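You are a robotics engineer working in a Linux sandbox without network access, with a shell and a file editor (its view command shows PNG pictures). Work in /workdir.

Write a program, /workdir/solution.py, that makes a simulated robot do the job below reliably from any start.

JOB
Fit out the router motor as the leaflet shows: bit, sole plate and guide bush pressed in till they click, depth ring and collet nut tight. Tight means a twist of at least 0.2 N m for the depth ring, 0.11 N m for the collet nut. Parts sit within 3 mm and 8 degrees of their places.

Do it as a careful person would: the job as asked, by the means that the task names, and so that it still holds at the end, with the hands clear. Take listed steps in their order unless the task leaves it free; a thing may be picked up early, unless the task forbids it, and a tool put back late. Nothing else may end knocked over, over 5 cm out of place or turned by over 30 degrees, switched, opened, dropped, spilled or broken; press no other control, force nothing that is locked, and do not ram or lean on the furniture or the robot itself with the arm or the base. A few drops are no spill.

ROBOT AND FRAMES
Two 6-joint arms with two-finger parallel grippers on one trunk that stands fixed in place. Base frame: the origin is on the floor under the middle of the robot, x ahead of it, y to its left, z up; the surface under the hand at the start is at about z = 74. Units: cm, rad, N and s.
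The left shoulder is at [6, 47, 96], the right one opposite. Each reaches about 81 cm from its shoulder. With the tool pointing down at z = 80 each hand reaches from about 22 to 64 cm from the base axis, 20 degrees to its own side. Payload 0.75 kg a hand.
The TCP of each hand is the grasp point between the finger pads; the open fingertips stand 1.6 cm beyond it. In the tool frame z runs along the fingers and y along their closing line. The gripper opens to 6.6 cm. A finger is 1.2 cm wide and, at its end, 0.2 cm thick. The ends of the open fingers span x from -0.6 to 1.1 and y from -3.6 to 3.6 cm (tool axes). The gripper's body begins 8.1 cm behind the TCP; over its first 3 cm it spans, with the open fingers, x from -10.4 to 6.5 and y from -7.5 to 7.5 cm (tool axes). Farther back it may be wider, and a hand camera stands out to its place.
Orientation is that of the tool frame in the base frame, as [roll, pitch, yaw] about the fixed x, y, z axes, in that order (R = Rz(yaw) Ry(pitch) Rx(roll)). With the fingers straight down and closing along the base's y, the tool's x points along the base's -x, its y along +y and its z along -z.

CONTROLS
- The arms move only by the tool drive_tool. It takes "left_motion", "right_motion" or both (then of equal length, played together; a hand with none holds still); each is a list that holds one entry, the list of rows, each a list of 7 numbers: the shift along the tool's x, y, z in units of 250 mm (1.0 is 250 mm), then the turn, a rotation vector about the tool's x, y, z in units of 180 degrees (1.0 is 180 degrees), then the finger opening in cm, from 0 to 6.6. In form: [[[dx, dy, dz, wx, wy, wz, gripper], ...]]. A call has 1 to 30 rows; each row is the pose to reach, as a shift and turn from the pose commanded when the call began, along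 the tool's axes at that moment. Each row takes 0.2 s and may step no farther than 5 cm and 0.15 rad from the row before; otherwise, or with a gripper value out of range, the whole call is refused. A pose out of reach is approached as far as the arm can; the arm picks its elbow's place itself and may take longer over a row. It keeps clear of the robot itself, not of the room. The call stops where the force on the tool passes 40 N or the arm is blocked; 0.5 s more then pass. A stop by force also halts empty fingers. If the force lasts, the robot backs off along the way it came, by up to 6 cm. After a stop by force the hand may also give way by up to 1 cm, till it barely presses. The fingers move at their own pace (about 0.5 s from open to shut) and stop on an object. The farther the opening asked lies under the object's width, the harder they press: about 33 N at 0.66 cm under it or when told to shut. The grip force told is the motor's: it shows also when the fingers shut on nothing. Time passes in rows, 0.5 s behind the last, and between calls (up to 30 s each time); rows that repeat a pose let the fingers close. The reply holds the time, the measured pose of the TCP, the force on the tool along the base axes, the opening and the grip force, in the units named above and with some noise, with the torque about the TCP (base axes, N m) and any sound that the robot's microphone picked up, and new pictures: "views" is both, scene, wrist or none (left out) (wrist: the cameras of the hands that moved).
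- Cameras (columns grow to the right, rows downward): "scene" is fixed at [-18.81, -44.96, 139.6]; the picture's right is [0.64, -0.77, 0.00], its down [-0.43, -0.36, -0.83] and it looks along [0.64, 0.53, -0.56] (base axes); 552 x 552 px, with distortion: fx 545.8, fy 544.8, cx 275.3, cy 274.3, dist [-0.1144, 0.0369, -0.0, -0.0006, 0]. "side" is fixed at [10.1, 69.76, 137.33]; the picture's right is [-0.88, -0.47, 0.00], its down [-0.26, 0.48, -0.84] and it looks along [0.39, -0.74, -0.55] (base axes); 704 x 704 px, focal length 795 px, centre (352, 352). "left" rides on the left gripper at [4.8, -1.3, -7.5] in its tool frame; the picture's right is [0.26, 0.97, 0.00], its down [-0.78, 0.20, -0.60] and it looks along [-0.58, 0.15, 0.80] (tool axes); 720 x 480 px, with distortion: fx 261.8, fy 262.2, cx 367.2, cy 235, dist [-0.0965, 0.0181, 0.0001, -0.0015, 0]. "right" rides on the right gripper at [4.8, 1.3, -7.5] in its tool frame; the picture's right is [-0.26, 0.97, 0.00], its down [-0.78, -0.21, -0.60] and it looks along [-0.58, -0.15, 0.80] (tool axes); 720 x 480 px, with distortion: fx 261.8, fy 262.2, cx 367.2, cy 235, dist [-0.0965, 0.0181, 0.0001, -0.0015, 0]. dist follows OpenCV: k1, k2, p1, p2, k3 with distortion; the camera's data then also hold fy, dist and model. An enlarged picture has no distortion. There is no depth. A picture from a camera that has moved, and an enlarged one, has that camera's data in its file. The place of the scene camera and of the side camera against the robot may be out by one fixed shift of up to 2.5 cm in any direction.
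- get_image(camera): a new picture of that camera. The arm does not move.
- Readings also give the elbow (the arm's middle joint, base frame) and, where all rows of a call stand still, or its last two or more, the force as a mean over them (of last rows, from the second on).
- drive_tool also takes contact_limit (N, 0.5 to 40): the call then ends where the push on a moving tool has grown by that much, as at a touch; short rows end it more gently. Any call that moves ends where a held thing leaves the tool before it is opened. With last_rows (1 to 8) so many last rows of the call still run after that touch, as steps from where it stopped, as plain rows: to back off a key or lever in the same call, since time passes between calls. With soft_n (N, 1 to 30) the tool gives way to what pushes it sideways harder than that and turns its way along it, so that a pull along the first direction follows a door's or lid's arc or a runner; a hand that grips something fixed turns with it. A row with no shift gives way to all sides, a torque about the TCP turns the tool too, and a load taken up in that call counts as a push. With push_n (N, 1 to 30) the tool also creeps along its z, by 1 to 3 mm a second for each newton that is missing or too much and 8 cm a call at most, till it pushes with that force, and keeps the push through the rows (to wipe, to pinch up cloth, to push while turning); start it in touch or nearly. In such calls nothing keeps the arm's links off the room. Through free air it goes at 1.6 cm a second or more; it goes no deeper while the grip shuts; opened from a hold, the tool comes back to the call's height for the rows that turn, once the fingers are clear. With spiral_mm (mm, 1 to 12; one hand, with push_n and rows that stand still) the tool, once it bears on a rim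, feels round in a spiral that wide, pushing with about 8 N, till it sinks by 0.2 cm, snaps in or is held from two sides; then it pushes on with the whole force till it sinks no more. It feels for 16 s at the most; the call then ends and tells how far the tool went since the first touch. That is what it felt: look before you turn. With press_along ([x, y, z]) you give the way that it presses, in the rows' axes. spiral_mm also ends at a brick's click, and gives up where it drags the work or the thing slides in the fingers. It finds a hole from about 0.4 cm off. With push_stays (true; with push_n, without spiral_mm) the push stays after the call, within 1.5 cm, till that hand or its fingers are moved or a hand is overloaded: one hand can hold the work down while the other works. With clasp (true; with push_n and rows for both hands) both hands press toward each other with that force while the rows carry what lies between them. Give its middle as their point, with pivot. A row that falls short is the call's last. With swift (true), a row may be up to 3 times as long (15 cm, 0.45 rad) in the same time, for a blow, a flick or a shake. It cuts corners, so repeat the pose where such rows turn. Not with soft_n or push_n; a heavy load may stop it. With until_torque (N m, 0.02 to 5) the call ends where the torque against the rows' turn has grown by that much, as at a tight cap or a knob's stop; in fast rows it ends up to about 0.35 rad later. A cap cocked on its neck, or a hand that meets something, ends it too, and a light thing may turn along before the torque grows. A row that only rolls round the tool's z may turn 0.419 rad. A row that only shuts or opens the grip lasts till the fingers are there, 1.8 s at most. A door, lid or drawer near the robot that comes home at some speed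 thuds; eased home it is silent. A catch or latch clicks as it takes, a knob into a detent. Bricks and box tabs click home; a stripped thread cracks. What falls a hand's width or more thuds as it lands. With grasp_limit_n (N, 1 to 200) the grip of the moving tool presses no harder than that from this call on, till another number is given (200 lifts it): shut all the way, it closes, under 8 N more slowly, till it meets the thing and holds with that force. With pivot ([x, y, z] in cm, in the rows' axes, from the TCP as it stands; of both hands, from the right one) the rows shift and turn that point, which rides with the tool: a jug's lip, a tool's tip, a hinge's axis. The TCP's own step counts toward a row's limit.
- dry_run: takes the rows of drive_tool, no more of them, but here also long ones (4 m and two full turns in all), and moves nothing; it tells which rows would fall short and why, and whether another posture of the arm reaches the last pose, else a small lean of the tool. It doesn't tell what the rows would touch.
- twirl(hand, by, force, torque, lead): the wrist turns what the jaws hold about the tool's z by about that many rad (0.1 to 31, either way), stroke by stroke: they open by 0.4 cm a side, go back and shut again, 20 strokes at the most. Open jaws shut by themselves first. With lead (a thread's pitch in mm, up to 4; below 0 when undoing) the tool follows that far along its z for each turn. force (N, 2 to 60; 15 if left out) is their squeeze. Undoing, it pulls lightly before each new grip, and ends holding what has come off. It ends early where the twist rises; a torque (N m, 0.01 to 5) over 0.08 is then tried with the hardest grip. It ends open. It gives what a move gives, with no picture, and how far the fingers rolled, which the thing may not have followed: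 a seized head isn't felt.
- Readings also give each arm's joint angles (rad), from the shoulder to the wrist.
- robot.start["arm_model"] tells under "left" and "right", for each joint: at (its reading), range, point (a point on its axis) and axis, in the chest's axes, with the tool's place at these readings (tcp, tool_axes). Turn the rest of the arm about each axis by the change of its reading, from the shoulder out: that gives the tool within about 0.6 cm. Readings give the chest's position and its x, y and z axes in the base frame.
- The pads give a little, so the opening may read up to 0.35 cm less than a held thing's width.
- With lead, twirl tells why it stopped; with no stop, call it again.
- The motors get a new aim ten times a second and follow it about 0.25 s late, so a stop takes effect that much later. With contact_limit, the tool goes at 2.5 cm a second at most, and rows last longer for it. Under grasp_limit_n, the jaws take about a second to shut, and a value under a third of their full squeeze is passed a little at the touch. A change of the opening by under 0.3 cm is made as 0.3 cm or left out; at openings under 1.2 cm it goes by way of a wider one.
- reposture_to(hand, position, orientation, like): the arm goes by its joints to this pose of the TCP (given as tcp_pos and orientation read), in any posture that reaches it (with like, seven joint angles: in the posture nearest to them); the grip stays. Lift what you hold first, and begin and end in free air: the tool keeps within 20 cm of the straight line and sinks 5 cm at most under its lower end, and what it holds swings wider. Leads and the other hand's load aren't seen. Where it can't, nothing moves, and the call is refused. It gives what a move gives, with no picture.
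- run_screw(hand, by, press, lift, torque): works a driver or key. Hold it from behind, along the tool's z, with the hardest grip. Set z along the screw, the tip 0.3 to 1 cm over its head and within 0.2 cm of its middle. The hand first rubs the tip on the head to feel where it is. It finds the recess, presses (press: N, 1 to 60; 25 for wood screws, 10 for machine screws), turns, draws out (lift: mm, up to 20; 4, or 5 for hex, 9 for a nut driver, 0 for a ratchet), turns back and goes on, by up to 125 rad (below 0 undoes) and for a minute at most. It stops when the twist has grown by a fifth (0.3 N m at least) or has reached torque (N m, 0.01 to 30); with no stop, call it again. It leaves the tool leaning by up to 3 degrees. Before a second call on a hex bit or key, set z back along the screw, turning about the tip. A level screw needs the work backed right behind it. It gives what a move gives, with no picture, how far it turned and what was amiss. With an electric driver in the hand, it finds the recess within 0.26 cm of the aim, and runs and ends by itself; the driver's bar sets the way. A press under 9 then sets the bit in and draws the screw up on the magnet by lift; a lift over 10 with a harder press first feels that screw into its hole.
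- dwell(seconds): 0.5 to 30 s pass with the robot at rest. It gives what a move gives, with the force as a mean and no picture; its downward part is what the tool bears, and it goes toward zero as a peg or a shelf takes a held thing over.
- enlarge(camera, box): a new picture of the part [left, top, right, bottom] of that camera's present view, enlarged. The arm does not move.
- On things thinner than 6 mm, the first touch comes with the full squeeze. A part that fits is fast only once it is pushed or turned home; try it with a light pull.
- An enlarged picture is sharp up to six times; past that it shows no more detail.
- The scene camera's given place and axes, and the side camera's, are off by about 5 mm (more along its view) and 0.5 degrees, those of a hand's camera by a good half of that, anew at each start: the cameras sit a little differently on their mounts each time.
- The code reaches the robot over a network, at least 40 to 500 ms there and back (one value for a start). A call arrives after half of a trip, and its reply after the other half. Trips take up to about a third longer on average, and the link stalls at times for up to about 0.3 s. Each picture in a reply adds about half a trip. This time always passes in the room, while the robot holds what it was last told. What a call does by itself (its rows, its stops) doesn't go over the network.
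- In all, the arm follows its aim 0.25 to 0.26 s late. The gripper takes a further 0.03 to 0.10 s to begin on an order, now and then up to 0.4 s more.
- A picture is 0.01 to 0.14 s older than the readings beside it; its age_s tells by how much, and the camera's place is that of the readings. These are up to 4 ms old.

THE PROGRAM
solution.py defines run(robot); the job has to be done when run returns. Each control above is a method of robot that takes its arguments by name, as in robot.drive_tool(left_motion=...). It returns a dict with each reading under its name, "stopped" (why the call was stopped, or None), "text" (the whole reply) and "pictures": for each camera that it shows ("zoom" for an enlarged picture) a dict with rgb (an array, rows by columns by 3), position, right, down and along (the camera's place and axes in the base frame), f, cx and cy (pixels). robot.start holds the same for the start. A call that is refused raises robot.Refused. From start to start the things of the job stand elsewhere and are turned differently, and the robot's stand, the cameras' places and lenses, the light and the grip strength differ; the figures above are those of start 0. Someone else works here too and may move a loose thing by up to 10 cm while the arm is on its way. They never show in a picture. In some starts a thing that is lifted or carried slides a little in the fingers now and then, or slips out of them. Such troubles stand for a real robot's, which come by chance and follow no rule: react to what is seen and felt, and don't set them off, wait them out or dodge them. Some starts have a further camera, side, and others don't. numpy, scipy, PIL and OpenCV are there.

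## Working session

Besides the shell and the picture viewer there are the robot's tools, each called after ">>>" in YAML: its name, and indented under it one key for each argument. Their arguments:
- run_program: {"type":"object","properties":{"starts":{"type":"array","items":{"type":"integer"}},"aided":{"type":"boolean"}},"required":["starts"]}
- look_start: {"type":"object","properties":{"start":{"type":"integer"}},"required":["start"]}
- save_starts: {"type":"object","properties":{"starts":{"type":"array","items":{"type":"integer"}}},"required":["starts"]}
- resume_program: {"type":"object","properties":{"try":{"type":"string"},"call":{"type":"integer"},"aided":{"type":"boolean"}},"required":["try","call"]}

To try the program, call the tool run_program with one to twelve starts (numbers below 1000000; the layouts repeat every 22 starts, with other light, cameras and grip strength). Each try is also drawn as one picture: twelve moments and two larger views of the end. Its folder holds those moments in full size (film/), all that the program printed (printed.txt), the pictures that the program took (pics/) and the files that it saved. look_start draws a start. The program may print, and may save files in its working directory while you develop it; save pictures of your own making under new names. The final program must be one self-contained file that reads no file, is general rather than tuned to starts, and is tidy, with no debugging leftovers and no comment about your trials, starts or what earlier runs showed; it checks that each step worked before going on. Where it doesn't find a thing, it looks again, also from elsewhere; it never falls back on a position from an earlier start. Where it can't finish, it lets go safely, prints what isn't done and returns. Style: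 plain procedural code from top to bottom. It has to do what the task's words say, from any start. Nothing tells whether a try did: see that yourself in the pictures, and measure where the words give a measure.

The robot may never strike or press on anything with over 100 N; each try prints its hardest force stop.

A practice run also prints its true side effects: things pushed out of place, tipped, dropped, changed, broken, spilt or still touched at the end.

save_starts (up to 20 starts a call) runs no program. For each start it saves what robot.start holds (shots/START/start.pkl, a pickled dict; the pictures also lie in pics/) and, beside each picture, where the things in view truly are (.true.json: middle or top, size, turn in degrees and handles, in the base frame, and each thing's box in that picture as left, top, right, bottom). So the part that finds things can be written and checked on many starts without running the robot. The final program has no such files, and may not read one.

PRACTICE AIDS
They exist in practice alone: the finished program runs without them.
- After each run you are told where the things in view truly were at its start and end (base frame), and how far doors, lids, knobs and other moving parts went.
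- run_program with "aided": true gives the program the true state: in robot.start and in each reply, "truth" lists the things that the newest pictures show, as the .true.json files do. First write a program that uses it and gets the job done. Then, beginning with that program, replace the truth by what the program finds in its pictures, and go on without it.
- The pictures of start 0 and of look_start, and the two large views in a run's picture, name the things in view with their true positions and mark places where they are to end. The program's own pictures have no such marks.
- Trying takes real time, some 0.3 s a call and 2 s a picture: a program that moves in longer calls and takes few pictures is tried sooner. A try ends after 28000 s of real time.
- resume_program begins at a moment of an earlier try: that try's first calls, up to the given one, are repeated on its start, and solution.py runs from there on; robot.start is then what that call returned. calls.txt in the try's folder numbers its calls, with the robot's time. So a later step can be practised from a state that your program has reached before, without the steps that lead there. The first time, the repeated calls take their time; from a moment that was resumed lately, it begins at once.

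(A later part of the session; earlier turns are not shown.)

```bash
cd /workdir/dev; ls; wc -l parts/*.py; cat off.py; cat drops.py
```

```text
ba.py
base.py
brief.py
build.py
cam.py
drops.py
ds0.py
ed.py
exp1.py
exp2.py
exp3.py
fit.py
full.py
hooks.py
kin.py
models.py
off.py
parts
parts_036
plot.py
sol.py
t.py
t10.py
t11.py
t12.py
t13.py
t14.py
t15.py
t16.py
t2.py
t3.py
t4.py
t5.py
t6.py
t7.py
t8.py
t9.py
two.sh
x1.py
x10.py
x11.py
x12.py
x13.py
x14.py
x15.py
x16.py
x17.py
x18.py
x2.py
x3.py
x4.py
x5.py
x6.py
x7.py
x8.py
x9.py
   94 parts/a_geometry.py
  150 parts/b_shapes.py
  329 parts/c_arms.py
  155 parts/d_vision.py
   85 parts/e_calibrate.py
  245 parts/f_survey.py
  161 parts/g_plan.py
  360 parts/h_handle.py
 1579 total
import sys,pickle,re,glob,importlib
sys.path.insert(0,'/workdir/dev')
import sol
from sol import *
from plot import grid as mosaic, plot
import cam
np.set_printoptions(suppress=True,precision=3,linewidth=220)
NAMES={'collet':'collet','base':'router base','shield':'chip shield','ring':'depth ring','nut':'collet nut','bit':'template bit','sole':'sole plate','bush':'guide bush','block':'collet block','leaflet':'leaflet'}
FOOT={'shield':74.5,'bit':74.4,'sole':75.4}
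def truth(s):
    th=cam.truth(s%22); out={}
    for k,n in NAMES.items():
        if n in th:
            t=th[n]; out[k]=shift(*t['centre'][:2],FOOT.get(k,74.))@turn(Z,(t['yaw']+90)*DEG)
    return out
def load(run):
    d=pickle.load(open(glob.glob('/workdir/runs/%s/dump.pkl'%run)[0],'rb'))
    for k in ('arms','things','fitted'): getattr(sol,k).clear(); getattr(sol,k).update(d[k])
    V=[]
    for v in d['views']:
        v=Record(**v); v.image=cv2.imdecode(v.png,1).astype(np.float32); v.slopes=None; v.tag=getattr(v,'tag',''); V.append(v)
    return V,d['log']
sol.say=lambda *a:None
def pv(T): v=vector_of(T); return np.r_[v[:3].round(2),np.degrees(v[3:]).round(1)]
def bgr(v,scale=1): return cv2.resize(np.clip(v.image[:,:,::-1],0,255).astype(np.uint8),None,fx=scale,fy=scale,interpolation=cv2.INTER_CUBIC if scale>1 else cv2.INTER_AREA)
def draw(v,shape,T,screens=(),im=None,scale=1):
    if im is None: im=bgr(v,scale)
    P,uv,n=edges_in_view(v,shape,T,screens)
    if len(uv):
        o,w=changes_across(v,uv,n,4); k=(w*np.exp(-.5*o**2)).sum(1)
        for p,a in zip(uv,k): cv2.circle(im,tuple(int(x) for x in ((p+.5)*scale-.5)*16),16,(0,255,0) if a>.15 else (255,0,255),-1,cv2.LINE_AA,4)
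    return im
def save(ims,n,name='a',flip=True): cv2.imwrite('/workdir/tmp/%s.png'%name,mosaic([np.ascontiguousarray(i[::-1,::-1]) if flip else i for i in ims],n))
def show_measures(run,picks,scale=1,raw=False):
    V,log=load(run); ims=[]
    M=[l for l in log if l['kind']=='measure']
    for k in picks:
        l=M[k]; fitted.clear(); fitted.update(l['fitted']); st=stack(); F=[(finger_shape(o),T) for o,T in l['fingers']]
        for i,P in zip(l['views'],l['poses']):
            v=V[i]; v.pose=P
            if raw: ims.append(bgr(v,scale)); continue
            im=draw(v,st,fitted['motor'],F+[(SHAPES[l['name']],l['pose'])],scale=scale)
            ims.append(draw(v,SHAPES[l['name']],l['pose'],F+[(st,fitted['motor'])],im,scale))
    save(ims,2)
def edge_offsets(run,picks=None,name=None,shape=None,refit=True,reach=8):
    """per-edge signed offsets (cm) between model and picture, by parameter"""
    V,log=load(run); M=[l for l in log if l['kind']=='measure' and (name is None or l['name']==name)]
    out=[]
    for l in (M if picks is None else [M[k] for k in picks]):
        fitted.clear(); fitted.update(l['fitted']); st=stack(); F=[(finger_shape(o),T) for o,T in l['fingers']]
        vs=[]
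        for i,P in zip(l['views'],l['poses']): v=V[i]; v.pose=P; vs.append(v)
        out.append((vs,l['pose'],F+[(st,fitted['motor'])]))
    return out
def tune(cases,make,x0,steps,rounds=3):
    x=np.array(x0,float)
    def score(x):
        sh=make(*x); return np.mean([fit(vs,sh,T,(.1,.1,.1,.03,.03,.03),6,sc)[1] for vs,T,sc in cases])
    best=score(x); print(x,best)
    for r in range(rounds):
        for j,st in enumerate(steps):
            for sg in (1,-1):
                while st:
                    y=x.copy(); y[j]+=sg*st/1.6**r; s=score(y)
                    if s>best+1e-4: x,best=y,s
                    else: break
        print(x,best)
    return x
def experiment(robot):
    global send,pick
    rng=np.random.default_rng(int(robot.start['pictures']['left']['f']*1e4))
    todo=[str(n) for n in rng.choice(DROPS,COUNT,replace=False)]; say('will drop',todo); armed={}
    send0,pick0=send,pick
    def pick(robot,name,hand,grip,pose):
        ok=pick0(robot,name,hand,grip,pose)
        if ok and name in todo: todo.remove(name); armed[hand]=int(rng.integers(2,7))
        return ok
    def send(robot,hand,commands):
        a=arms[hand]
        if hand in armed and a.load and len(commands)>8:
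            n=armed.pop(hand); name=a.load[0]; send0(robot,hand,commands[:n])
            if a.load: say('DROP',name,pv(tool_at(hand)@a.load[1]))
            a.grip=min(OPEN,a.opening+1.5); send0(robot,hand,[commands[n-1]]*2+list(commands[n:n+1])); note(robot.dwell(seconds=1)); a.load=None; set_grip(robot,hand,0); take_command(robot,hand)
            return False
        return send0(robot,hand,commands)
    _run(robot)
DROPS=list(PARTS); COUNT=3
```

```bash
cd /workdir/dev; cat parts/a_geometry.py parts/b_shapes.py parts/c_arms.py
```

```text
"""Fits out the trim router as its leaflet shows.

The arms are first calibrated on the motor's jig. Each part is then found with the hand cameras,
picked up with a leaning hand, lined up over its place while both cameras watch, and pressed or
screwed home. Lengths are in cm, angles in rad, poses are 4 x 4 matrices in the base frame.
"""
from itertools import product
from types import SimpleNamespace as Record

import cv2
import numpy as np
from numpy.linalg import inv, norm
from scipy.optimize import least_squares
from scipy.spatial import ConvexHull
from scipy.spatial.transform import Rotation

DEG = np.pi / 180
X, Y, Z = range(3)
HANDS = ("left", "right")
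OTHER = {"left": "right", "right": "left"}
SIDE = {"left": 1, "right": -1}
OPEN = 6.6

arms = {}      # hand -> its joints, calibration, grip and load
things = {}    # name -> pose of each thing that stands free, as last seen
fitted = {}    # name -> pose of each part on the motor, the motor included
clicks = []    # the times at which a snap was heard
misses = []    # hand and tool pose of each grip that came to nothing


# ---------------------------------------------------------------- geometry

def frame(position=(0, 0, 0), axes=np.eye(3)):
    position = np.asarray(position, float)
    pose = np.zeros(np.broadcast_shapes(position.shape[:-1], np.shape(axes)[:-2]) + (4, 4))
    pose[..., :3, :3], pose[..., :3, 3], pose[..., 3, 3] = axes, position, 1
    return pose


def shift(x=0, y=0, z=0):
    return frame(np.stack(np.broadcast_arrays(x, y, z), -1))


def turn(axis, angle):
    i, j = (axis + 1) % 3, (axis + 2) % 3
    pose = np.zeros(np.shape(angle) + (4, 4))
    pose[..., axis, axis] = pose[..., 3, 3] = 1
    pose[..., i, i] = pose[..., j, j] = np.cos(angle)
    pose[..., j, i], pose[..., i, j] = np.sin(angle), -np.sin(angle)
    return pose


def motion(vector):
    """The pose for a shift and a rotation vector."""
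    return frame(vector[..., :3], Rotation.from_rotvec(vector[..., 3:]).as_matrix())


def vector_of(pose):
    return np.concatenate([pose[..., :3, 3], Rotation.from_matrix(pose[..., :3, :3]).as_rotvec()], -1)


def apply(pose, points):
    return np.asarray(points) @ pose[..., :3, :3].swapaxes(-1, -2) + (pose[:3, 3] if pose.ndim == 2 else pose[..., None, :3, 3])


def spot(pose):
    return pose[..., :3, 3]


def yaw_of(pose):
    return np.arctan2(pose[1, 0], pose[0, 0])


def lean_of(pose):
    return np.arccos(np.clip(pose[2, 2], -1, 1))


def wrap(angle):
    return (angle + np.pi) % (2 * np.pi) - np.pi


def about(point, change):
    """The change of pose, given along the base's axes, as it acts about a point."""
    return frame(point) @ change @ frame(-np.asarray(point))


def between(a, b, count):
    """Poses on the straight way from a to b, b included."""
    return a @ motion(np.linspace(0, 1, count + 1)[1:, None] * vector_of(inv(a) @ b))


def grid(*axes):
    """All combinations of the given values, as one array for each axis."""
    return np.array(list(product(*axes)), float).T


# ---------------------------------------------------------------- shapes
# A shape has edges, which are sought in pictures, and solids, which hide things and are steered round.
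# Its origin is the middle of its foot, and z is up as it stands on the motor.

def line(a, b):
    return ("line", np.array(a, float), np.array(b, float))


def rim(radius, z, x=0, y=0):
    return ("rim", np.array([x, y, z], float), radius)


def flank(radius, z0, z1, x=0, y=0):
    return ("flank", np.array([x, y, z0], float), radius, z1 - z0)


def cuboid(x, y, z0, z1):
    corners = [(-x, -y), (x, -y), (x, y), (-x, y)]
    edges = [line((*a, z), (*b, z)) for z in (z0, z1) for a, b in zip(corners, corners[1:] + corners[:1])]
    return edges + [line((*a, z0), (*a, z1)) for a in corners]


def hull(corners, bore=0):
    corners = np.array(corners, float)
    planes = np.unique(ConvexHull(corners).equations.round(6), axis=0)
    return Record(corners=corners, planes=planes, bore=bore, radius=0, centre=np.zeros(2))


def box(x0, x1, y0, y1, z0, z1, bore=0):
    return hull(list(product((x0, x1), (y0, y1), (z0, z1))), bore)


def drum(radius, z0, z1, bore=0, x=0, y=0):
    corners = [(x + radius * np.cos(a), y + radius * np.sin(a), z) for a in np.arange(16) * np.pi / 8 for z in (z0, z1)]
    planes = np.array([[0, 0, -1, z0], [0, 0, 1, -z1]], float)
    return Record(corners=np.array(corners), planes=planes, bore=bore, radius=radius, centre=np.array([x, y]))


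def shape(edges, solids, rough=0.015):
    """Rough is how far the true edges may stray from the given ones."""
    corners = np.vstack([solid.corners for solid in solids])
    middle = (corners.min(0) + corners.max(0)) / 2
    return Record(edges=edges, solids=solids, rough=rough, corners=corners, middle=middle, size=norm(corners - middle, axis=1).max())


def motor_shape():
    edges = cuboid(6, 8, 0, 1.8) + cuboid(4.6, 5.6, 1.8, 3.6)
    edges += [rim(0.375, 1.8, x, y) for x in (-4.8, 4.8) for y in (-6.9, 6.9)]
    edges += [rim(3.5, 3.6), flank(3.5, 3.6, 4.8), flank(3.19, 4.9, 8.0), flank(2.445, 10.2, 13.85), rim(2.445, 13.85),
              rim(2.255, 14.04), flank(0.868, 14.04, 16.55), rim(0.868, 14.04), rim(0.728, 16.65)]
    edges += [line((-2.42, y, 10.2), (-2.42, y, 13.85)) for y in (-0.35, 0.35)]
    return shape(edges, [box(-6, 6, -8, 8, 0, 1.8), box(-4.6, 4.6, -5.6, 5.6, 0, 3.6), drum(3.5, 3.6, 4.9),
                         drum(3.19, 4.8, 8.3), drum(2.445, 8.2, 13.85), drum(2.255, 8.2, 14.04), drum(0.868, 14, 16.65)])


def base_shape():
    half, inner, rib, wing = 2.895, 2.51, 2.02, 4.49
    sleeve, floor, under, top = 3.6, 4.13, 8.63, 9.07
    edges = [rim(2.9, 0), flank(2.9, 0, sleeve), rim(inner, floor)]
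    edges += [line((x, -y, z), (x, y, z)) for x in (-half, half) for y, z in ((half, sleeve), (inner, floor))]
    solids = [drum(2.9, 0, sleeve, inner), box(-half, half, -half, half, sleeve, floor, inner)]
    for s in (1, -1):
        edges += [line((x, s * y, top), (x, s * wing, top)) for x, y in ((-half, rib), (half, inner))]
        edges += [line((-half, s * y, z), (half, s * y, z)) for y, z in ((wing, under), (wing, top), (half, sleeve))]
        edges += [line((-1.92, s * inner, z), (half, s * inner, z)) for z in (floor, top)]
        edges += [line((half, s * inner, floor), (half, s * inner, top))]
        for x in (-half, half):
            edges += [line((x, s * half, under), (x, s * wing, under)), line((x, s * wing, under), (x, s * wing, top)),
                      line((x, s * half, sleeve), (x, s * half, under))]
        edges += [line((x, s * rib, floor), (x, s * rib, top)) for x in (-half, -2.7, -2.25, -1.92)]
        edges += [line((x, s * rib, top), (x, s * inner, top)) for x in (-2.7, -2.25, -1.92)]
        edges += [rim(0.295, top, 0, s * 3.7), flank(0.295, top, 9.5, 0, s * 3.7), rim(0.18, 9.6, 0, s * 3.7)]
        solids += [box(-half, half, s * inner, s * half, sleeve, top), box(-half, half, s * inner, s * wing, under, top),
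                   box(-half, -2.7, s * rib, s * half, floor, top), box(-2.25, -1.92, s * rib, s * half, floor, top),
                   drum(0.295, top, 9.5, 0, 0, s * 3.7)]
    return shape(edges, solids)


def finger_shape(opening):
    edges, solids = [], []
    for s in (1, -1):
        def at(x, y, z):
            return x, s * (opening / 2 + y), z
        edges += [line(at(-0.5, 0, 1.6), at(0.7, 0, 1.6)), line(at(0.7, 0, 1.6), at(0.7, 0.2, 1.6)),
                  line(at(-0.5, 0, 1.6), at(-1.1, 0.17, -0.4)), line(at(0.7, 0.2, 1.6), at(1.3, 0.9, -0.4))]
        sections = ((1.6, -0.5, 0.7, 0, 0.2), (-3, -1.9, 2.2, 0.39, 1.9), (-5, -2.5, 3.3, 0.55, 2.6), (-7.5, -2, 2.3, 0.6, 2.7))
        solids.append(hull([at(x, y, z) for z, x0, x1, y0, y1 in sections for x in (x0, x1) for y in (y0, y1)]))
    return shape(edges, solids)


SHAPES = {
    "motor": motor_shape(),
    "base": base_shape(),
    "ring": shape([rim(r, z) for r in (2.9, 2.55) for z in (0, 1.4)] + [flank(2.98, 0, 1.4)], [drum(2.9, 0, 1.4, 2.55)], 0.04),
    "collet": shape([rim(0.6, 0), rim(0.6, 2.57), flank(0.6, 0, 2.57), rim(0.41, 0), rim(0.41, 2.57)], [drum(0.6, 0, 2.57)]),
    "nut": shape([rim(1.3, 0), rim(0.97, 0), flank(1.3, 0, 2), rim(1.32, 2), rim(1.125, 2.2), rim(0.56, 2.2)],
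                 [drum(1.31, 0, 2), drum(1.125, 0, 2.2)], 0.025),
    "bit": shape([rim(0.4, 0), flank(0.4, 0, 3.6), rim(0.5, 3.6), flank(0.5, 3.6, 6.4), rim(0.5, 6.4)], [drum(0.4, 0, 3.7), drum(0.5, 3.6, 6.4)]),
    "shield": shape(cuboid(0.15, 2.3, 0, 4.8), [box(-0.15, 0.15, -2.3, 2.3, 0, 4.8)]),
    "sole": shape(cuboid(2.89, 4.49, 0, 0.77) + [rim(1.5, 0.77), rim(1.19, 0.38), rim(1.19, 0), rim(0.375, 0.77, 0, 3.7), rim(0.375, 0.77, 0, -3.7)],
                  [box(-2.89, 2.89, -4.49, 4.49, 0, 0.38, 1.19), box(-2.89, 2.89, -4.49, 4.49, 0.28, 0.77, 1.5)]),
    "bush": shape([rim(1.45, 0), rim(1.45, 0.39), flank(1.45, 0, 0.39), rim(0.85, 0.39), flank(0.85, 0.39, 1.31), rim(0.85, 1.31), rim(0.63, 1.31)],
                  [drum(1.45, 0, 0.39, 0.63), drum(0.85, 0, 1.31, 0.63)]),
    "block": shape(cuboid(3.5, 7.5, 0, 1.8) + [rim(0.64, 1.8, 0, 5)], [box(-3.5, 3.5, -7.5, 7.5, 0, 1.8)]),
    "rest": shape([], [box(-3.5, 3.5, -3.5, 3.5, 0, 1.35)]),
    "leaflet": shape([], [hull([(x, y, z) for y in (-21, 21) for x, z in ((-9.65, 0), (9.65, 0), (9.65, 26.5), (8, 26.5))])]),
    "wall": shape([], [box(0, 10, -90, 90, 0, 80)]),
    "trunk": shape([], [box(-30, 19, -70, 70, 0, 84.7)]),
}
SLITS = [line(*apply(turn(Z, k * np.pi / 3), [(0.6, y, 1.15), (0.6, y, 2.57)])) for k in range(6) for y in (-0.03, 0.03)]
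SLIT_COLLET = shape(SHAPES["collet"].edges + SLITS, SHAPES["collet"].solids)    # tells its two ends apart


def distances(shape, points):
    """How far the points, given in the shape's frame, are from it at the least (below zero inside it)."""
    nearest = np.full(len(points), np.inf)
    for solid in shape.solids:
        away = (points @ solid.planes[:, :3].T + solid.planes[:, 3]).max(1)
        if solid.radius:
            away = np.maximum(away, norm(points[:, :2] - solid.centre, axis=1) - solid.radius)
        if solid.bore:
            away = np.maximum(away, solid.bore - norm(points[:, :2], axis=1))
        nearest = np.minimum(nearest, away)
    return nearest


def through_circle(start, way, radius):
    a, b = (way[:, :2] ** 2).sum(1) + 1e-12, (start * way[:, :2]).sum(1)
    root = np.sqrt(np.maximum(b * b - a * ((start ** 2).sum(1) - radius ** 2), 0))
    return (-b - root) / a, (-b + root) / a


def hidden(shape, points, eye, slack):
    """Which points the shape, shrunk by the slack, hides from the eye; all in the shape's frame."""
    way, covered = eye - points, np.zeros(len(points), bool)
    for solid in shape.solids:
        rate = way @ solid.planes[:, :3].T + 1e-12
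        meets = -(points @ solid.planes[:, :3].T + solid.planes[:, 3] + slack) / rate
        enter, leave = np.where(rate < 0, meets, 0).max(1, initial=0), np.where(rate > 0, meets, 1).min(1, initial=1)
        if solid.radius:
            a, b = through_circle(points[:, :2] - solid.centre, way, solid.radius - slack)
            enter, leave = np.maximum(enter, a), np.minimum(leave, b)
        hit = leave > enter + 1e-7
        if solid.bore:
            a, b = through_circle(points[:, :2], way, solid.bore + slack)
            hit &= (enter < a) | (leave > b)
        covered |= hit
    return covered


# ---------------------------------------------------------------- arms
# Joint angles q are the true ones: the readings plus the offsets found by calibration.

LINKS = ((Z, (0, 0, 0)), (Y, (5.955, 0, 30)), (Y, (0, 0, 20)), (Z, (0, 0, 10)), (Y, (0, 0, 10)), (Z, (0, 0, 9.98)))
LOWEST, HIGHEST = np.array([[-2.6, -1.5, 0.42, -2.85, 0.14, -2.85], [2.6, 1.16, 2.85, 2.85, 2.12, 2.85]])
READ_SIGNS = {"left": np.array([-1, 1, 1, -1, 1, -1]), "right": np.ones(6)}
STIFFNESS = np.array([150, 200, 200, 27, 100, 8]) * 100.0   # N cm / rad
SAG = np.array([0, 0.021, 0.006, 0, 0.001, 0])                 # how far a joint at rest settles from its command
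DRAG = np.array([0.003, 0.018, 0.007, 0.005, 0.006, 0.005])    # how far it trails besides while it moves
NOTICED = np.array([0.002, 0.002, 0.002, 0.01, 0.004, 0.01])   # the least move that is worth a lead
SLOW = np.array([0, 1, 1, 0, 0, 0])                            # the joints that take long to settle by themselves


def shoulder(hand):
    return np.array([6, 47 * SIDE[hand], 96.0])


def link_poses(hand, q):
    poses = [frame(shoulder(hand))]
    for joint, (axis, link) in enumerate(LINKS):
        poses.append(poses[-1] @ turn(axis, q[..., joint]) @ frame(link))
    return poses


def tool_at(hand, q=None):
    return link_poses(hand, arms[hand].q if q is None else q)[-1]


def joints_for(hand, pose):
    """The joint angles, elbow up and wrist bent down, that put the tool at the pose or nearest to it."""
    wrist = spot(pose) - 19.98 * pose[..., :3, Z] - shoulder(hand)
    upper, crank = np.hypot(5.955, 30), np.arctan2(5.955, 30)
    bend = np.arccos(np.clip(((wrist ** 2).sum(-1) - upper ** 2 - 900) / (60 * upper), -1, 1))
    q1 = np.arctan2(wrist[..., 1], wrist[..., 0])
    q2 = np.arctan2(norm(wrist[..., :2], axis=-1), wrist[..., 2]) - np.arctan2(30 * np.sin(bend), upper + 30 * np.cos(bend)) - crank
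    q3 = bend + crank
    rest = turn(Y, -q2 - q3) @ turn(Z, -q1) @ pose
    return np.stack([q1, q2, q3, np.arctan2(rest[..., 1, 2], rest[..., 0, 2]), np.arccos(np.clip(rest[..., 2, 2], -1, 1)),
                     np.arctan2(rest[..., 2, 1], -rest[..., 2, 0])], -1)


def reachable(q):
    return ((q > LOWEST) & (q < HIGHEST)).all(-1)


def strain(q):
    """Grows as the arm comes near full stretch, a straight wrist or a joint's end."""
    near = np.maximum(LOWEST + (0.4, 0.4, 0.6, 1.0, 0.3, 0.8) - q, q - HIGHEST + (0.4, 0.3, 0.4, 1.0, 0.3, 0.8))
    return (np.maximum(near, 0) ** 2 * (5, 5, 8, 2, 15, 2)).sum(-1)


def leaning(yaw, tilt):
    """The tool's axes when it leans from straight down towards the yaw, its camera underneath."""
    return turn(Z, yaw) @ turn(Y, np.pi - tilt)


def bearing(hand, point):
    return np.arctan2(*(point - shoulder(hand))[1::-1])


def read_pose(reply, hand):
    return frame(reply[hand + "_tcp_pos"], Rotation.from_euler("xyz", reply[hand + "_orientation"]).as_matrix())


def note(reply):
    """Keeps the readings of a reply."""
    for hand, arm in arms.items():
        arm.q = joints_for(hand, read_pose(reply, hand)) + arm.offset
        arm.opening, arm.force = reply[hand + "_opening"], np.array(reply[hand + "_force"])
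        arm.torque = np.array(reply[hand + "_torque"])
    if "snap" in reply["text"] or "click" in reply["text"]:
        clicks.append(reply["time"])
    return reply


def command_for(hand, q, ways=0):
    """The joint angles to command for q, at rest or moving these ways. The shoulder lags the more, the farther the arm is out."""
    arm = arms[hand]
    lags = np.zeros(q.shape) + arm.sag - ways * arm.drag
    lags[..., 1] *= 0.3 + 0.73 * np.sin(q[..., 1] + 0.2) + 0.36 * np.sin(q[..., 1] + q[..., 2])
    return q - arm.offset - lags


def take_command(robot, hand):
    """Commands the arm to stay where it is, so that its commanded pose is known. A stop or an overload changes that pose."""
    arm = arms[hand]
    q = command_for(hand, arm.q)
    arm.command = tool_at(hand, q)
    angles = Rotation.from_matrix(arm.command[:3, :3]).as_euler("xyz")
    try:
        note(robot.reposture_to(hand=hand, position=spot(arm.command).tolist(), orientation=angles.tolist(),
                                like=np.insert(q * READ_SIGNS[hand], 2, 0).tolist()))
    except robot.Refused:
        arm.command = tool_at(hand, arm.q - arm.offset)


def send(robot, hand, commands):
    """Plays commanded poses. Returns whether every row ran."""
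    arm, poses = arms[hand], [arms[hand].command]
    for command in commands:
        step = vector_of(inv(poses[-1]) @ command)
        poses += list(between(poses[-1], command, int(max(norm(step[:3]) / 4.5, norm(step[3:]) / 0.14)) + 1))
    for first in range(1, len(poses), 30):
        batch = np.array(poses[first:first + 30])
        rows = vector_of(inv(arm.command) @ batch) / (25, 25, 25, np.pi, np.pi, np.pi)
        rows = np.c_[rows, np.full(len(rows), arm.grip)].tolist()
        reply = note(robot.drive_tool(**{hand + "_motion": [rows]}, views="none"))
        arm.command = batch[-1]
        if "left the tool" in reply["text"]:
            arm.load = None
        if reply["stopped"] or "out of reach" in reply["text"]:
            take_command(robot, hand)
            return False
    return True


def yielding(hand, q, force):
    """How far the joints' commands must lead for the tool to push with this force."""
    poses = link_poses(hand, q)
    axes = np.array([pose[:3, axis] for pose, (axis, _) in zip(poses, LINKS)])
    levers = spot(poses[-1]) - spot(np.array(poses[:-1]))
    return np.cross(axes, levers) @ force / STIFFNESS


def follow(robot, hand, path, pace=1.0, free=True, rest=True):
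    """Moves through joint angles, each command leading its joint by the lag that friction causes.

    With rest the lead is dropped at the end, else the joints creep on. In free air the lag is learnt
    anew from where they arrive.
    """
    arm = arms[hand]
    path = np.vstack([arm.q, path])
    steps = vector_of(inv(tool_at(hand, path[:-1])) @ tool_at(hand, path[1:]))
    lengths = np.max([norm(steps[:, :3], axis=1) / 3.5, norm(steps[:, 3:], axis=1) / 0.13, abs(np.diff(path, axis=0)).max(1) / 0.25], 0)
    marks = np.r_[0, np.cumsum(lengths + 1e-9)]
    count = int(marks[-1] / pace) + 2
    speeds = np.minimum(np.minimum(np.arange(count), np.arange(count)[::-1]) + 1, 3)
    times = np.cumsum(speeds) / speeds.sum() * marks[-1]
    aims = np.stack([np.interp(times, marks, angles) for angles in path.T], 1)
    ways = np.clip(np.diff(np.vstack([path[0], aims]), axis=0) / np.diff(np.r_[0, times])[:, None] * marks[-1] / NOTICED, -1, 1)
    last = ways[-1] * SLOW
    aims, ways = np.vstack([aims, path[[-1] * 3]]), np.vstack([ways, ways[-1], last, 0 * last if rest else last])
    done = send(robot, hand, tool_at(hand, command_for(hand, aims, ways)))
    if done and free and abs(arm.q - path[-1]).max() > 0.04:
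        say('ADRIFT', hand, arm.q - path[-1])  #DEV
        take_command(robot, hand)
    elif done and free:
        miss = np.clip(arm.q - path[-1], -0.01, 0.01) * (abs(last) == 1)
        arm.sag, arm.drag = np.clip(arm.sag + 0.25 * miss, SAG - 0.015, SAG + 0.015), arm.drag - 0.25 * miss * last
    return done


def go_straight(robot, hand, goal, **how):
    return follow(robot, hand, joints_for(hand, between(tool_at(hand), goal, 12)), **how)


def rest(robot, hand):
    return send(robot, hand, [tool_at(hand, command_for(hand, arms[hand].q))])


def approach(robot, hand, goal, way=(0, 0, -1), step=0.13):
    """Closes in on the goal along a way in short steps, steering out all drift. Returns how far short it stays."""
    arm, way = arms[hand], np.array(way, float)
    left = (spot(goal) - spot(tool_at(hand))) @ way
    moving = go_straight(robot, hand, frame(-way * max(left - 0.35, 0)) @ goal, pace=0.3, free=False, rest=False)
    start, lead, trail = arm.command, np.zeros(3), 0
    DEV.extra['trace'] = []  #DEV
    for _ in range(60):
        miss = spot(goal) - spot(tool_at(hand))
        trail, left = max(0, trail + miss @ way - left), miss @ way
        DEV.extra['trace'].append(miss)  #DEV
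        if not moving or left < 0.06 or trail > (0.3 if -arm.force @ way > 9 else 0.9):
            break
        aside = np.clip(miss - left * way, -0.25, 0.25)
        ahead = min(step if norm(aside) < 0.1 else step / 2, max(0.6 * left, 0.08))
        lead, trail = lead + 0.4 * aside + ahead * way, 0.9 * trail + ahead
        moving = send(robot, hand, [frame(lead + 0.7 * aside) @ start])
    rest(robot, hand)
    return left


def bear_down(robot, hand, most):
    """Pushes straight down, harder and harder, till something snaps. Returns whether it did."""
    arm, start, heard = arms[hand], tool_at(hand), len(clicks)
    push = np.zeros(3)
    for force in np.r_[np.arange(4, most, 2.5), most, most]:
        push += 0.5 * ((0, 0, force) - arm.force)
        sunk = start[2, 3] - tool_at(hand)[2, 3]
        q = joints_for(hand, shift(z=-sunk) @ start)
        if len(clicks) > heard or sunk > 0.9 or not send(robot, hand, [tool_at(hand, command_for(hand, q) - yielding(hand, q, push))] * 2):
            break
    say('pressed', force, arm.force, 'sunk %.2f' % sunk)  #DEV
    rest(robot, hand)
    return len(clicks) > heard


def set_grip(robot, hand, opening):
    arm = arms[hand]
    arm.grip = opening
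    send(robot, hand, [arm.command] * 3)
    return arm.opening


# ---------------------------------------------------------------- keeping clear

def hand_spheres(hand):
    """The shut hand as spheres in the tool frame: x, y, z, radius, and the way along y that each goes on opening."""
    spheres = [(x, s * y, 1.6 - back, 0, s) for back in (0, 0.4, 0.8, 1.3, 2, 2.8, 3.7, 4.7, 5.7, 6.7, 8) for s in (1, -1)
               for x in (-0.5 - 0.3 * min(back, 6.7), 0.1, 0.7 + 0.33 * back * (back < 7)) for y in (0.086 * back, min(0.2 + 0.36 * back, 2.7))]
    spheres += [(x, y, -8.9, 1.4, 0) for x in (-0.9, 0.9) for y in np.linspace(-6.5, 6.5, 8)]
    spheres += [(5.3, -1.3 * SIDE[hand], -8.3, 1.4, 0), (2.8, 0, -9.5, 1.5, 0), (-8.6, 0, -11.2, 3.2, 0), (-4, 0, -11.5, 2.6, 0),
                (-0.5, 0, -11.5, 3, 0), (0, 0, -15.5, 3.8, 0), (0, 0, -20, 4.5, 0)]
    return np.array(spheres)


def arm_spheres(hand, q, opening):
    """Centres for each row of joint angles, and radii, of spheres that cover the arm."""
    poses, spheres = link_poses(hand, q), hand_spheres(hand)
    centres = spheres[:, :3] + np.multiply.outer(opening, spheres[:, 4:] * (0, 0.5, 0))
    forearm = [spot(poses[2]) + k * (spot(poses[4]) - spot(poses[2])) for k in np.linspace(0, 0.85, 7)]
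    return np.concatenate([apply(poses[-1], centres), np.stack(forearm, -2)], -2), np.r_[spheres[:, 3], [4.2] * 7]


def bench_height():
    return fitted["motor"][2, 3] if fitted else 74.0


def room_for(points, radii, skip=()):
    """For each row of spheres, the least distance to the things that aren't skipped."""
    gaps = np.full(points.shape[:-1], 9.0)
    for name, pose in {**things, **fitted}.items():
        near = norm(points - apply(pose, SHAPES[name].middle), axis=-1) < SHAPES[name].size + radii + 5
        if name not in skip and near.any():
            away = distances(SHAPES[name], apply(inv(pose), points[near])) - np.broadcast_to(radii, near.shape)[near]
            gaps[near] = np.minimum(gaps[near], away)
    return gaps.min(-1)


def room_between(points, radii, hand, q):
    """For each row of spheres, the least distance to an arm at the joint angles q."""
    centres, sizes = arm_spheres(hand, q, OPEN)
    keep = (sizes > 0) | (np.arange(len(sizes)) % 7 == 0)
    few = (radii > 0) | (np.arange(len(radii)) % 7 == 0)
    return (norm(points[:, few, None] - centres[keep], axis=-1) - radii[few, None] - sizes[keep]).min((1, 2))


def room(hand, q, opening=None, skip=(), load=None, alone=False):
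    """For each row of joint angles, the clearance of the arm and of its load (name, pose in the tool)."""
    points, radii = arm_spheres(hand, q, arms[hand].opening if opening is None else opening)
    gaps = room_for(points, radii, skip)
    lows = points[..., 2] - radii - bench_height()
    gaps = np.minimum(gaps, np.where(radii > 0, lows, 6 * lows).min(-1))
    if load:
        carried = apply(tool_at(hand, q) @ load[1], SHAPES[load[0]].corners)
        gaps = np.min([gaps, room_for(carried, 0.3, skip), carried[..., 2].min(-1) - bench_height()], 0)
    if not alone:
        gaps = np.minimum(gaps, room_between(points, radii, OTHER[hand], arms[OTHER[hand]].q) - 1.5)
    return gaps


def lifted(hand, q):
    """Joint angles for the same tool pose, raised and drawn towards the shoulder by various amounts."""
    pose = tool_at(hand, q)
    up, back = grid((0, 5, 11, 18, 26), (0, 6, 14, -5))
    angle = bearing(hand, spot(pose))
    options = joints_for(hand, shift(-back * np.cos(angle), -back * np.sin(angle), up) @ pose)
    return np.vstack([q, options[1:][reachable(options[1:])]])


def route(hand, goal, least):
    """The corners of the shortest way to joint angles that gives all things a wide berth, and never less than the least."""
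    arm, best = arms[hand], (np.inf, None)

    def leg(a, b):
        path = np.linspace(a, b, int(abs(b - a).max() / 0.04) + 3)
        gaps, places = room(hand, path, load=arm.load), spot(tool_at(hand, path))
        steps = norm(np.diff(places, axis=0), axis=1) + 4 * abs(b - a).max() / len(path)
        return (steps * (1 + np.maximum(5 - gaps[1:], 0) ** 2 / 3)).sum() if gaps.min() > least else np.inf

    outs = [(leg(arm.q, q), q) for q in lifted(hand, arm.q)]
    ins = [(leg(q, goal), q) for q in lifted(hand, goal)]
    for (first, a), (last, b) in sorted(product(outs, ins), key=lambda pair: pair[0][0] + pair[1][0]):
        if first + last + norm(spot(tool_at(hand, a)) - spot(tool_at(hand, b))) + 4 * abs(b - a).max() < 0.9 * best[0]:
            best = min(best, (first + last + leg(a, b), [arm.q, a, b, goal]), key=lambda way: way[0])
    return best[1]


def travel(robot, hand, goal):
    """Goes to joint angles, by a tighter way if there is no roomy one. Returns whether it got there."""
    ends = room(hand, np.array([arms[hand].q, goal]), load=arms[hand].load).min()
    corners = route(hand, goal, min(1.0, ends - 0.15)) or route(hand, goal, min(0.3, ends - 0.3))
    if not corners: say('NO WAY', hand, ends)  #DEV
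    return corners is not None and follow(robot, hand, np.vstack([np.linspace(a, b, 12)[1:] for a, b in zip(corners, corners[1:])]))


def withdraw(robot, hand):
    """Draws the empty fingers straight back and up from what stands between them, by the roomiest way."""
    share, (up, back) = np.linspace(0, 1, 12)[1:, None], np.array([(0, 7), (2, 6.5), (4, 5), (6, 2.5), (0, 4), (2, 2)]).T
    q = joints_for(hand, shift(z=share * up) @ tool_at(hand) @ shift(z=-share * back))
    gaps = room(hand, q.reshape(-1, 6)).reshape(len(share), -1)
    worth = (np.minimum(gaps, 1.5) + 20 * np.minimum(gaps, 0.2) + 5 * reachable(q)).sum(0) - strain(q[-1])
    follow(robot, hand, q[:, worth.argmax()], pace=0.4, free=False)


def open_to(robot, hand, opening):
    """Sets the empty fingers, after drawing them back to where they have room for it."""
    if arms[hand].grip != opening:
        q = joints_for(hand, tool_at(hand) @ shift(z=-np.arange(0, 13, 1.5)))
        gaps = np.min([room(hand, q, width) for width in np.linspace(arms[hand].opening, opening, 6)], 0)
        nearest = np.argmax(np.minimum(gaps, 0.8))
        if nearest == 0 or travel(robot, hand, q[nearest]):
            set_grip(robot, hand, opening)
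    return arms[hand].grip == opening


def park(robot, hand):
    """Takes the hand up and aside, out of the other's way."""
    goal = joints_for(hand, shift(30, 34 * SIDE[hand], 106) @ leaning(-0.4 * SIDE[hand], 0.3))
    return abs(goal - arms[hand].q).max() < 0.1 or travel(robot, hand, goal)


def reach_for(robot, hand, goal, opening=None):
    """Travels to joint angles with the fingers at an opening. The other hand is parked first if it is near the way."""
    other, way = OTHER[hand], np.linspace(arms[hand].q, goal, 8)
    if room_between(*arm_spheres(hand, way, OPEN), other, arms[other].q).min() < 9:
        park(robot, other)
    return (opening is None or open_to(robot, hand, opening)) and travel(robot, hand, goal)
```

```bash
cd /workdir/dev; cat parts/d_vision.py parts/e_calibrate.py
```

```text
# ---------------------------------------------------------------- seeing
# A shape is fitted by moving its edges onto the changes of colour in the pictures.

def camera_pose(picture):
    u, _, vt = np.linalg.svd(np.array([picture["right"], picture["down"], picture["along"]], float).T)
    return frame(picture["position"], u @ vt)


def place_view(view):
    """Sets the pose of a hand camera's view by the arm's calibration."""
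    arm = arms[view.hand]
    view.tool = tool_at(view.hand, view.readings + arm.offset)
    view.pose = view.tool @ arm.mount @ motion(arm.mount_error)
    return view


def take_view(robot, hand, window):
    picture = robot.enlarge(camera=hand, box=[int(round(edge)) for edge in window])["pictures"]["zoom"]
    readings = joints_for(hand, camera_pose(picture) @ inv(arms[hand].mount))
    image = cv2.GaussianBlur(picture["rgb"].astype(np.float32), (0, 0), 0.8)
    return place_view(Record(hand=hand, readings=readings, opening=arms[hand].opening, image=image, slopes=None,
                             focal=picture["f"], centre=np.array([picture["cx"], picture["cy"]])))


def look_at(robot, hand, point, radius):
    """An enlarged view of what lies within the radius of a point."""
    arm = arms[hand]
    x, y, depth = apply(inv(tool_at(hand) @ arm.mount @ motion(arm.mount_error)), point)
    middle = cv2.projectPoints(np.array([[x, y, depth]]), np.zeros(3), np.zeros(3), *arm.lens)[0].ravel()
    half = np.clip(arm.lens[0][0, 0] * radius / depth, 40, 240) * np.array([1.5, 1])
    middle = np.clip(middle, half, (720, 480) - half)
    return take_view(robot, hand, [*(middle - half), *(middle + half)])


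def pixels(view, points):
    seen = apply(inv(view.pose), points)
    return view.focal * seen[..., :2] / np.maximum(seen[..., 2:], 1e-3) + view.centre


def on_level(view, pixel, height):
    """Where the ray through a pixel meets a level plane."""
    way = view.pose[:3, :3] @ np.r_[(pixel - view.centre) / view.focal, 1]
    return spot(view.pose) + way * (height - view.pose[2, 3]) / way[2]


def outline(shape, eye, spacing):
    """Points on a shape's edges, and the edges' directions there."""
    points, ways = [], []
    for kind, start, *sizes in shape.edges:
        if kind == "rim":
            count = max(8, int(2 * np.pi * sizes[0] / spacing))
            circle = turn(Z, (np.arange(count) + 0.5) * 2 * np.pi / count)
            points.append(start + sizes[0] * circle[:, :3, X])
            ways.append(circle[:, :3, Y])
            continue
        segments = [(start, sizes[0] - start)]
        if kind == "flank":
            x, y = eye[:2] - start[:2]
            angles = np.arctan2(y, x) + np.arccos(min(1, sizes[0] / np.hypot(x, y))) * np.array([-1, 1])
            segments = [(start + sizes[0] * way, np.array([0, 0, sizes[1]])) for way in turn(Z, angles)[:, :3, X]]
        for foot, way in segments:
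            steps = np.linspace(0, 1, max(1, int(norm(way) / spacing)) + 2)[1:-1]
            points.append(foot + steps[:, None] * way)
            ways.append(np.tile(way / norm(way), (len(steps), 1)))
    return np.vstack(points), np.vstack(ways)


def edges_in_view(view, shape, pose, screens, spacing=5):
    """The edge points that show: in the shape's frame, as pixels, and their normals in the picture."""
    eye = apply(inv(pose), spot(view.pose))
    scale = view.focal / norm(eye - shape.middle)
    points, ways = outline(shape, eye, spacing / scale)
    places = apply(pose, points)
    seen = pixels(view, places)
    along = (pixels(view, apply(pose, points + 0.01 * ways)) - seen) / 0.01
    length = norm(along, axis=1)
    keep = ((seen > 3) & (seen < np.array(view.image.shape[1::-1]) - 4)).all(1) & (length > 0.2 * scale)
    keep[keep] = ~hidden(shape, points[keep], eye, 0.03)
    for screen, at in screens:
        keep[keep] = ~hidden(screen, apply(inv(at), places[keep]), apply(inv(at), spot(view.pose)), -0.03)
    return points[keep], seen[keep], along[keep, ::-1] * (-1, 1) / length[keep, None]


def changes_across(view, seen, normals, reach):
    """Offsets along each normal at which the colour changes fastest, and their weights."""
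    offsets = np.arange(-reach - 2, reach + 3)
    colours = 0
    for aside in (-1.5, 0, 1.5):
        at = seen[:, None] + offsets[:, None] * normals[:, None] + aside * normals[:, None, ::-1] * (1, -1)
        colours = colours + cv2.remap(view.image, at.astype(np.float32), None, cv2.INTER_LINEAR, borderMode=cv2.BORDER_REPLICATE) / 3
    slope = norm(colours[:, 2:] - colours[:, :-2], axis=2) / 2
    a, b, c = slope[:, :-2], slope[:, 1:-1], slope[:, 2:]
    peak = (b >= a) & (b > c)
    return offsets[2:-2] + peak * 0.5 * (a - c) / np.minimum(a - 2 * b + c, -1e-6), peak * b * b / (b * b + 36)


def fit(views, shape, pose, doubt, reach=16, screens=()):
    """Fits a shape near a pose. Doubt is how far off it may be along and about the base's axes.

    Returns the pose, the share of edge points that were found, and the covariance about the shape's middle.
    """
    pivot, prior = frame(apply(pose, shape.middle)), np.diag(1 / np.square(doubt))
    finest = max(1, *(shape.rough * view.focal / norm(spot(view.pose) - spot(pivot)) for view in views))
    change, blur = np.zeros(6), max(finest, reach / 2)

    def moved(by):
        return pivot @ motion(by) @ inv(pivot) @ pose

    while True:
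        rows = []
        for view in views:
            points, seen, normals = edges_in_view(view, shape, moved(change), screens)
            if len(points) > 2:
                rates = ((pixels(view, apply(moved(change + 1e-4 * np.eye(6)), points)) - seen) * normals).sum(2).T / 1e-4
                rows.append((rates, *changes_across(view, seen, normals, int(2 * blur) + 2)))
        if not rows:
            return pose, 0.0, inv(prior)
        rates, offsets, weights = (np.vstack(column) for column in zip(*rows))
        step = np.zeros(6)
        for _ in range(5):
            pull = weights * np.exp(-0.5 * ((offsets - (rates @ step)[:, None]) / blur) ** 2)
            found = pull.sum(1) / (pull.sum(1) + 0.15)
            weighted = rates.T * found / (8 * blur ** 2)
            step = np.linalg.solve(weighted @ rates + prior, weighted @ ((pull * offsets).sum(1) / (pull.sum(1) + 1e-9)) - prior @ change)
        change += step
        if blur <= finest:
            return moved(change), float(found.mean()), inv(weighted @ rates + prior)
        blur = max(finest, 0.7 * blur)


def slide(view, shape, pose, reach, screens=()):
    """Slides a shape across the view, by up to reach cm, to where its edges match best. Returns pose and score."""
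    _, seen, normals = edges_in_view(view, shape, pose, screens, 7)
    if len(seen) < 3:
        return pose, 0.0
    if view.slopes is None:
        small = cv2.pyrDown(view.image)
        across, down = cv2.Sobel(small, -1, 1, 0) / 8, cv2.Sobel(small, -1, 0, 1) / 8
        slopes = np.array([norm(across * np.cos(a) + down * np.sin(a), axis=2) for a in np.arange(8) * np.pi / 8], np.float32)
        slopes = np.maximum(slopes - 1.2 * np.roll(slopes, 4, 0), 0)
        view.slopes = np.array([cv2.GaussianBlur(slope / (slope + 8), (0, 0), 1.2) for slope in slopes])
    step = 2 * apply(inv(view.pose) @ pose, shape.middle)[2] / view.focal
    span = int(np.clip(reach / step, 1, 90))
    padded = np.pad(view.slopes, ((0, 0), (span, span), (span, span)))
    ways = np.round(np.arctan2(normals[:, 1], normals[:, 0]) * 8 / np.pi).astype(int) % 8
    scores = sum(padded[way, row:row + 2 * span + 1, column:column + 2 * span + 1]
                 for way, (column, row) in zip(ways, np.round(seen / 2).astype(int)))
    row, column = np.unravel_index(scores.argmax(), scores.shape)
    return frame(view.pose[:3, :2] @ (column - span, row - span) * step) @ pose, float(scores.max() / len(seen))


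def fingers_in(view):
    return finger_shape(view.opening), view.tool


# ---------------------------------------------------------------- calibration

def wake(robot):
    for hand in HANDS:
        picture = robot.start["pictures"][hand]
        matrix = np.array([[picture["f"], 0, picture["cx"]], [0, picture.get("fy", picture["f"]), picture["cy"]], [0, 0, 1]])
        arms[hand] = Record(offset=np.zeros(6), sag=SAG, drag=DRAG, grip=OPEN, load=None, mount_error=np.zeros(6),
                            mount=inv(read_pose(robot.start, hand)) @ camera_pose(picture),
                            lens=(matrix, np.array(picture.get("dist", np.zeros(5)), float)))
    things["trunk"] = np.eye(4)
    note(robot.start)
    for hand in HANDS:
        take_command(robot, hand)


def sight_motor(robot, hand, guess, reach):
    """Looks at the motor near a guessed pose. Returns the view, with what it shows, or None."""
    motor = SHAPES["motor"]
    view = look_at(robot, hand, apply(guess, (0, 0, 7)), 11 + reach / 3)
    middle = frame(apply(guess, motor.middle), view.pose[:3, :3])
    ray = spot(middle) - spot(view.pose)
    options = [frame(farther * ray) @ middle @ turn(Z, roll) @ inv(middle) @ guess
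               for farther in (-0.08, 0, 0.08) for roll in (-0.1, -0.05, 0, 0.05, 0.1)]
    options = sorted((slide(view, motor, pose, reach, [fingers_in(view)]) for pose in options), key=lambda option: -option[1])
    fits = [fit([view], motor, pose, (2, 2, 2, 0.08, 0.08, 0.08), 24, [fingers_in(view)]) for pose, _ in options[:3]]
    pose, found, spread = max(fits, key=lambda result: result[1])
    view.motor, view.spread = inv(view.pose) @ pose, spread
    return view if found > 0.55 else None


def find_motor(robot, hand):
    """Finds the motor by its orange body, from one lookout after another."""
    for y, yaw, tilt in ((16, -30, 35), (24, -50, 40), (10, 0, 25), (20, -20, 50)):
        travel(robot, hand, joints_for(hand, shift(32, y * SIDE[hand], 104) @ leaning(yaw * DEG * SIDE[hand], tilt * DEG)))
        view = take_view(robot, hand, (0, 0, 720, 480))
        orange = cv2.inRange(cv2.cvtColor(view.image.astype(np.uint8), cv2.COLOR_RGB2HSV), (5, 150, 70), (18, 255, 255))
        _, _, stats, centres = cv2.connectedComponentsWithStats(cv2.morphologyEx(orange, cv2.MORPH_OPEN, np.ones((3, 3))))
        for blob in 1 + np.argsort(-stats[1:, cv2.CC_STAT_AREA])[:5]:
            sighting = sight_motor(robot, hand, shift(*on_level(view, centres[blob], 80.5)[:2], 74), 5)
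            if sighting:
                return sighting
    return None


def adjust(sightings):
    """Finds the joint offsets, camera mounts and motor pose that explain all sightings of the motor."""
    pivot = frame(SHAPES["motor"].middle)
    doubts = np.r_[np.tile(np.r_[0.01, 0.01, 0.01, 0.06, 0.02, 0.06, [0.2] * 3, [0.008] * 3], 2), 50, 50, 0.3, 0.05]
    weights = [np.linalg.cholesky(inv(view.spread + np.diag(np.square([0.07] * 3 + [0.003] * 3)))).T for view in sightings]

    def misfits(values):
        for hand, own in zip(HANDS, values[:24].reshape(2, 12)):
            arms[hand].q += own[:6] - arms[hand].offset
            arms[hand].offset, arms[hand].mount_error = own[:6].copy(), own[6:].copy()
        fitted["motor"] = shift(*values[24:27] + (48, 0, 74)) @ turn(Z, values[27])
        return np.concatenate([values / doubts] + [weight @ vector_of(inv(fitted["motor"] @ pivot) @ place_view(view).pose @ view.motor @ pivot)
                                                   for view, weight in zip(sightings, weights)])

    misfits(least_squares(misfits, np.zeros(28), x_scale=doubts, loss="soft_l1", f_scale=2.5).x)


def calibrate(robot):
    """Views the motor from several postures of each arm, to learn where hands and cameras truly are."""
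    sightings = []
    for hand in HANDS:
        park(robot, OTHER[hand])
        first = find_motor(robot, hand)
        if not first:
            return False
        sightings.append(first)
        adjust(sightings)
        for yaw, tilt, roll, away in ((0, 28, 55, 24), (0, 28, -55, 24), (-35, 52, 0, 21), (35, 52, 0, 21), (0, 42, 0, 16), (45, 66, 0, 20)):
            middle = apply(fitted["motor"], (0, 0, 8))
            extra = np.arange(0, 13, 3)
            poses = frame(middle) @ leaning(bearing(hand, middle) + yaw * DEG * SIDE[hand], tilt * DEG) @ turn(Z, roll * DEG) @ shift(z=-away - extra)
            options = joints_for(hand, poses)
            options = options[reachable(options) & (room(hand, options) > 3) & (spot(poses)[:, 2] > 91)]
            if len(options) and travel(robot, hand, options[0]):
                view = sight_motor(robot, hand, fitted["motor"], 4)
                if view:
                    sightings.append(view)
                    adjust(sightings)
    return all(sum(view.hand == hand for view in sightings) >= 3 for hand in HANDS)
```

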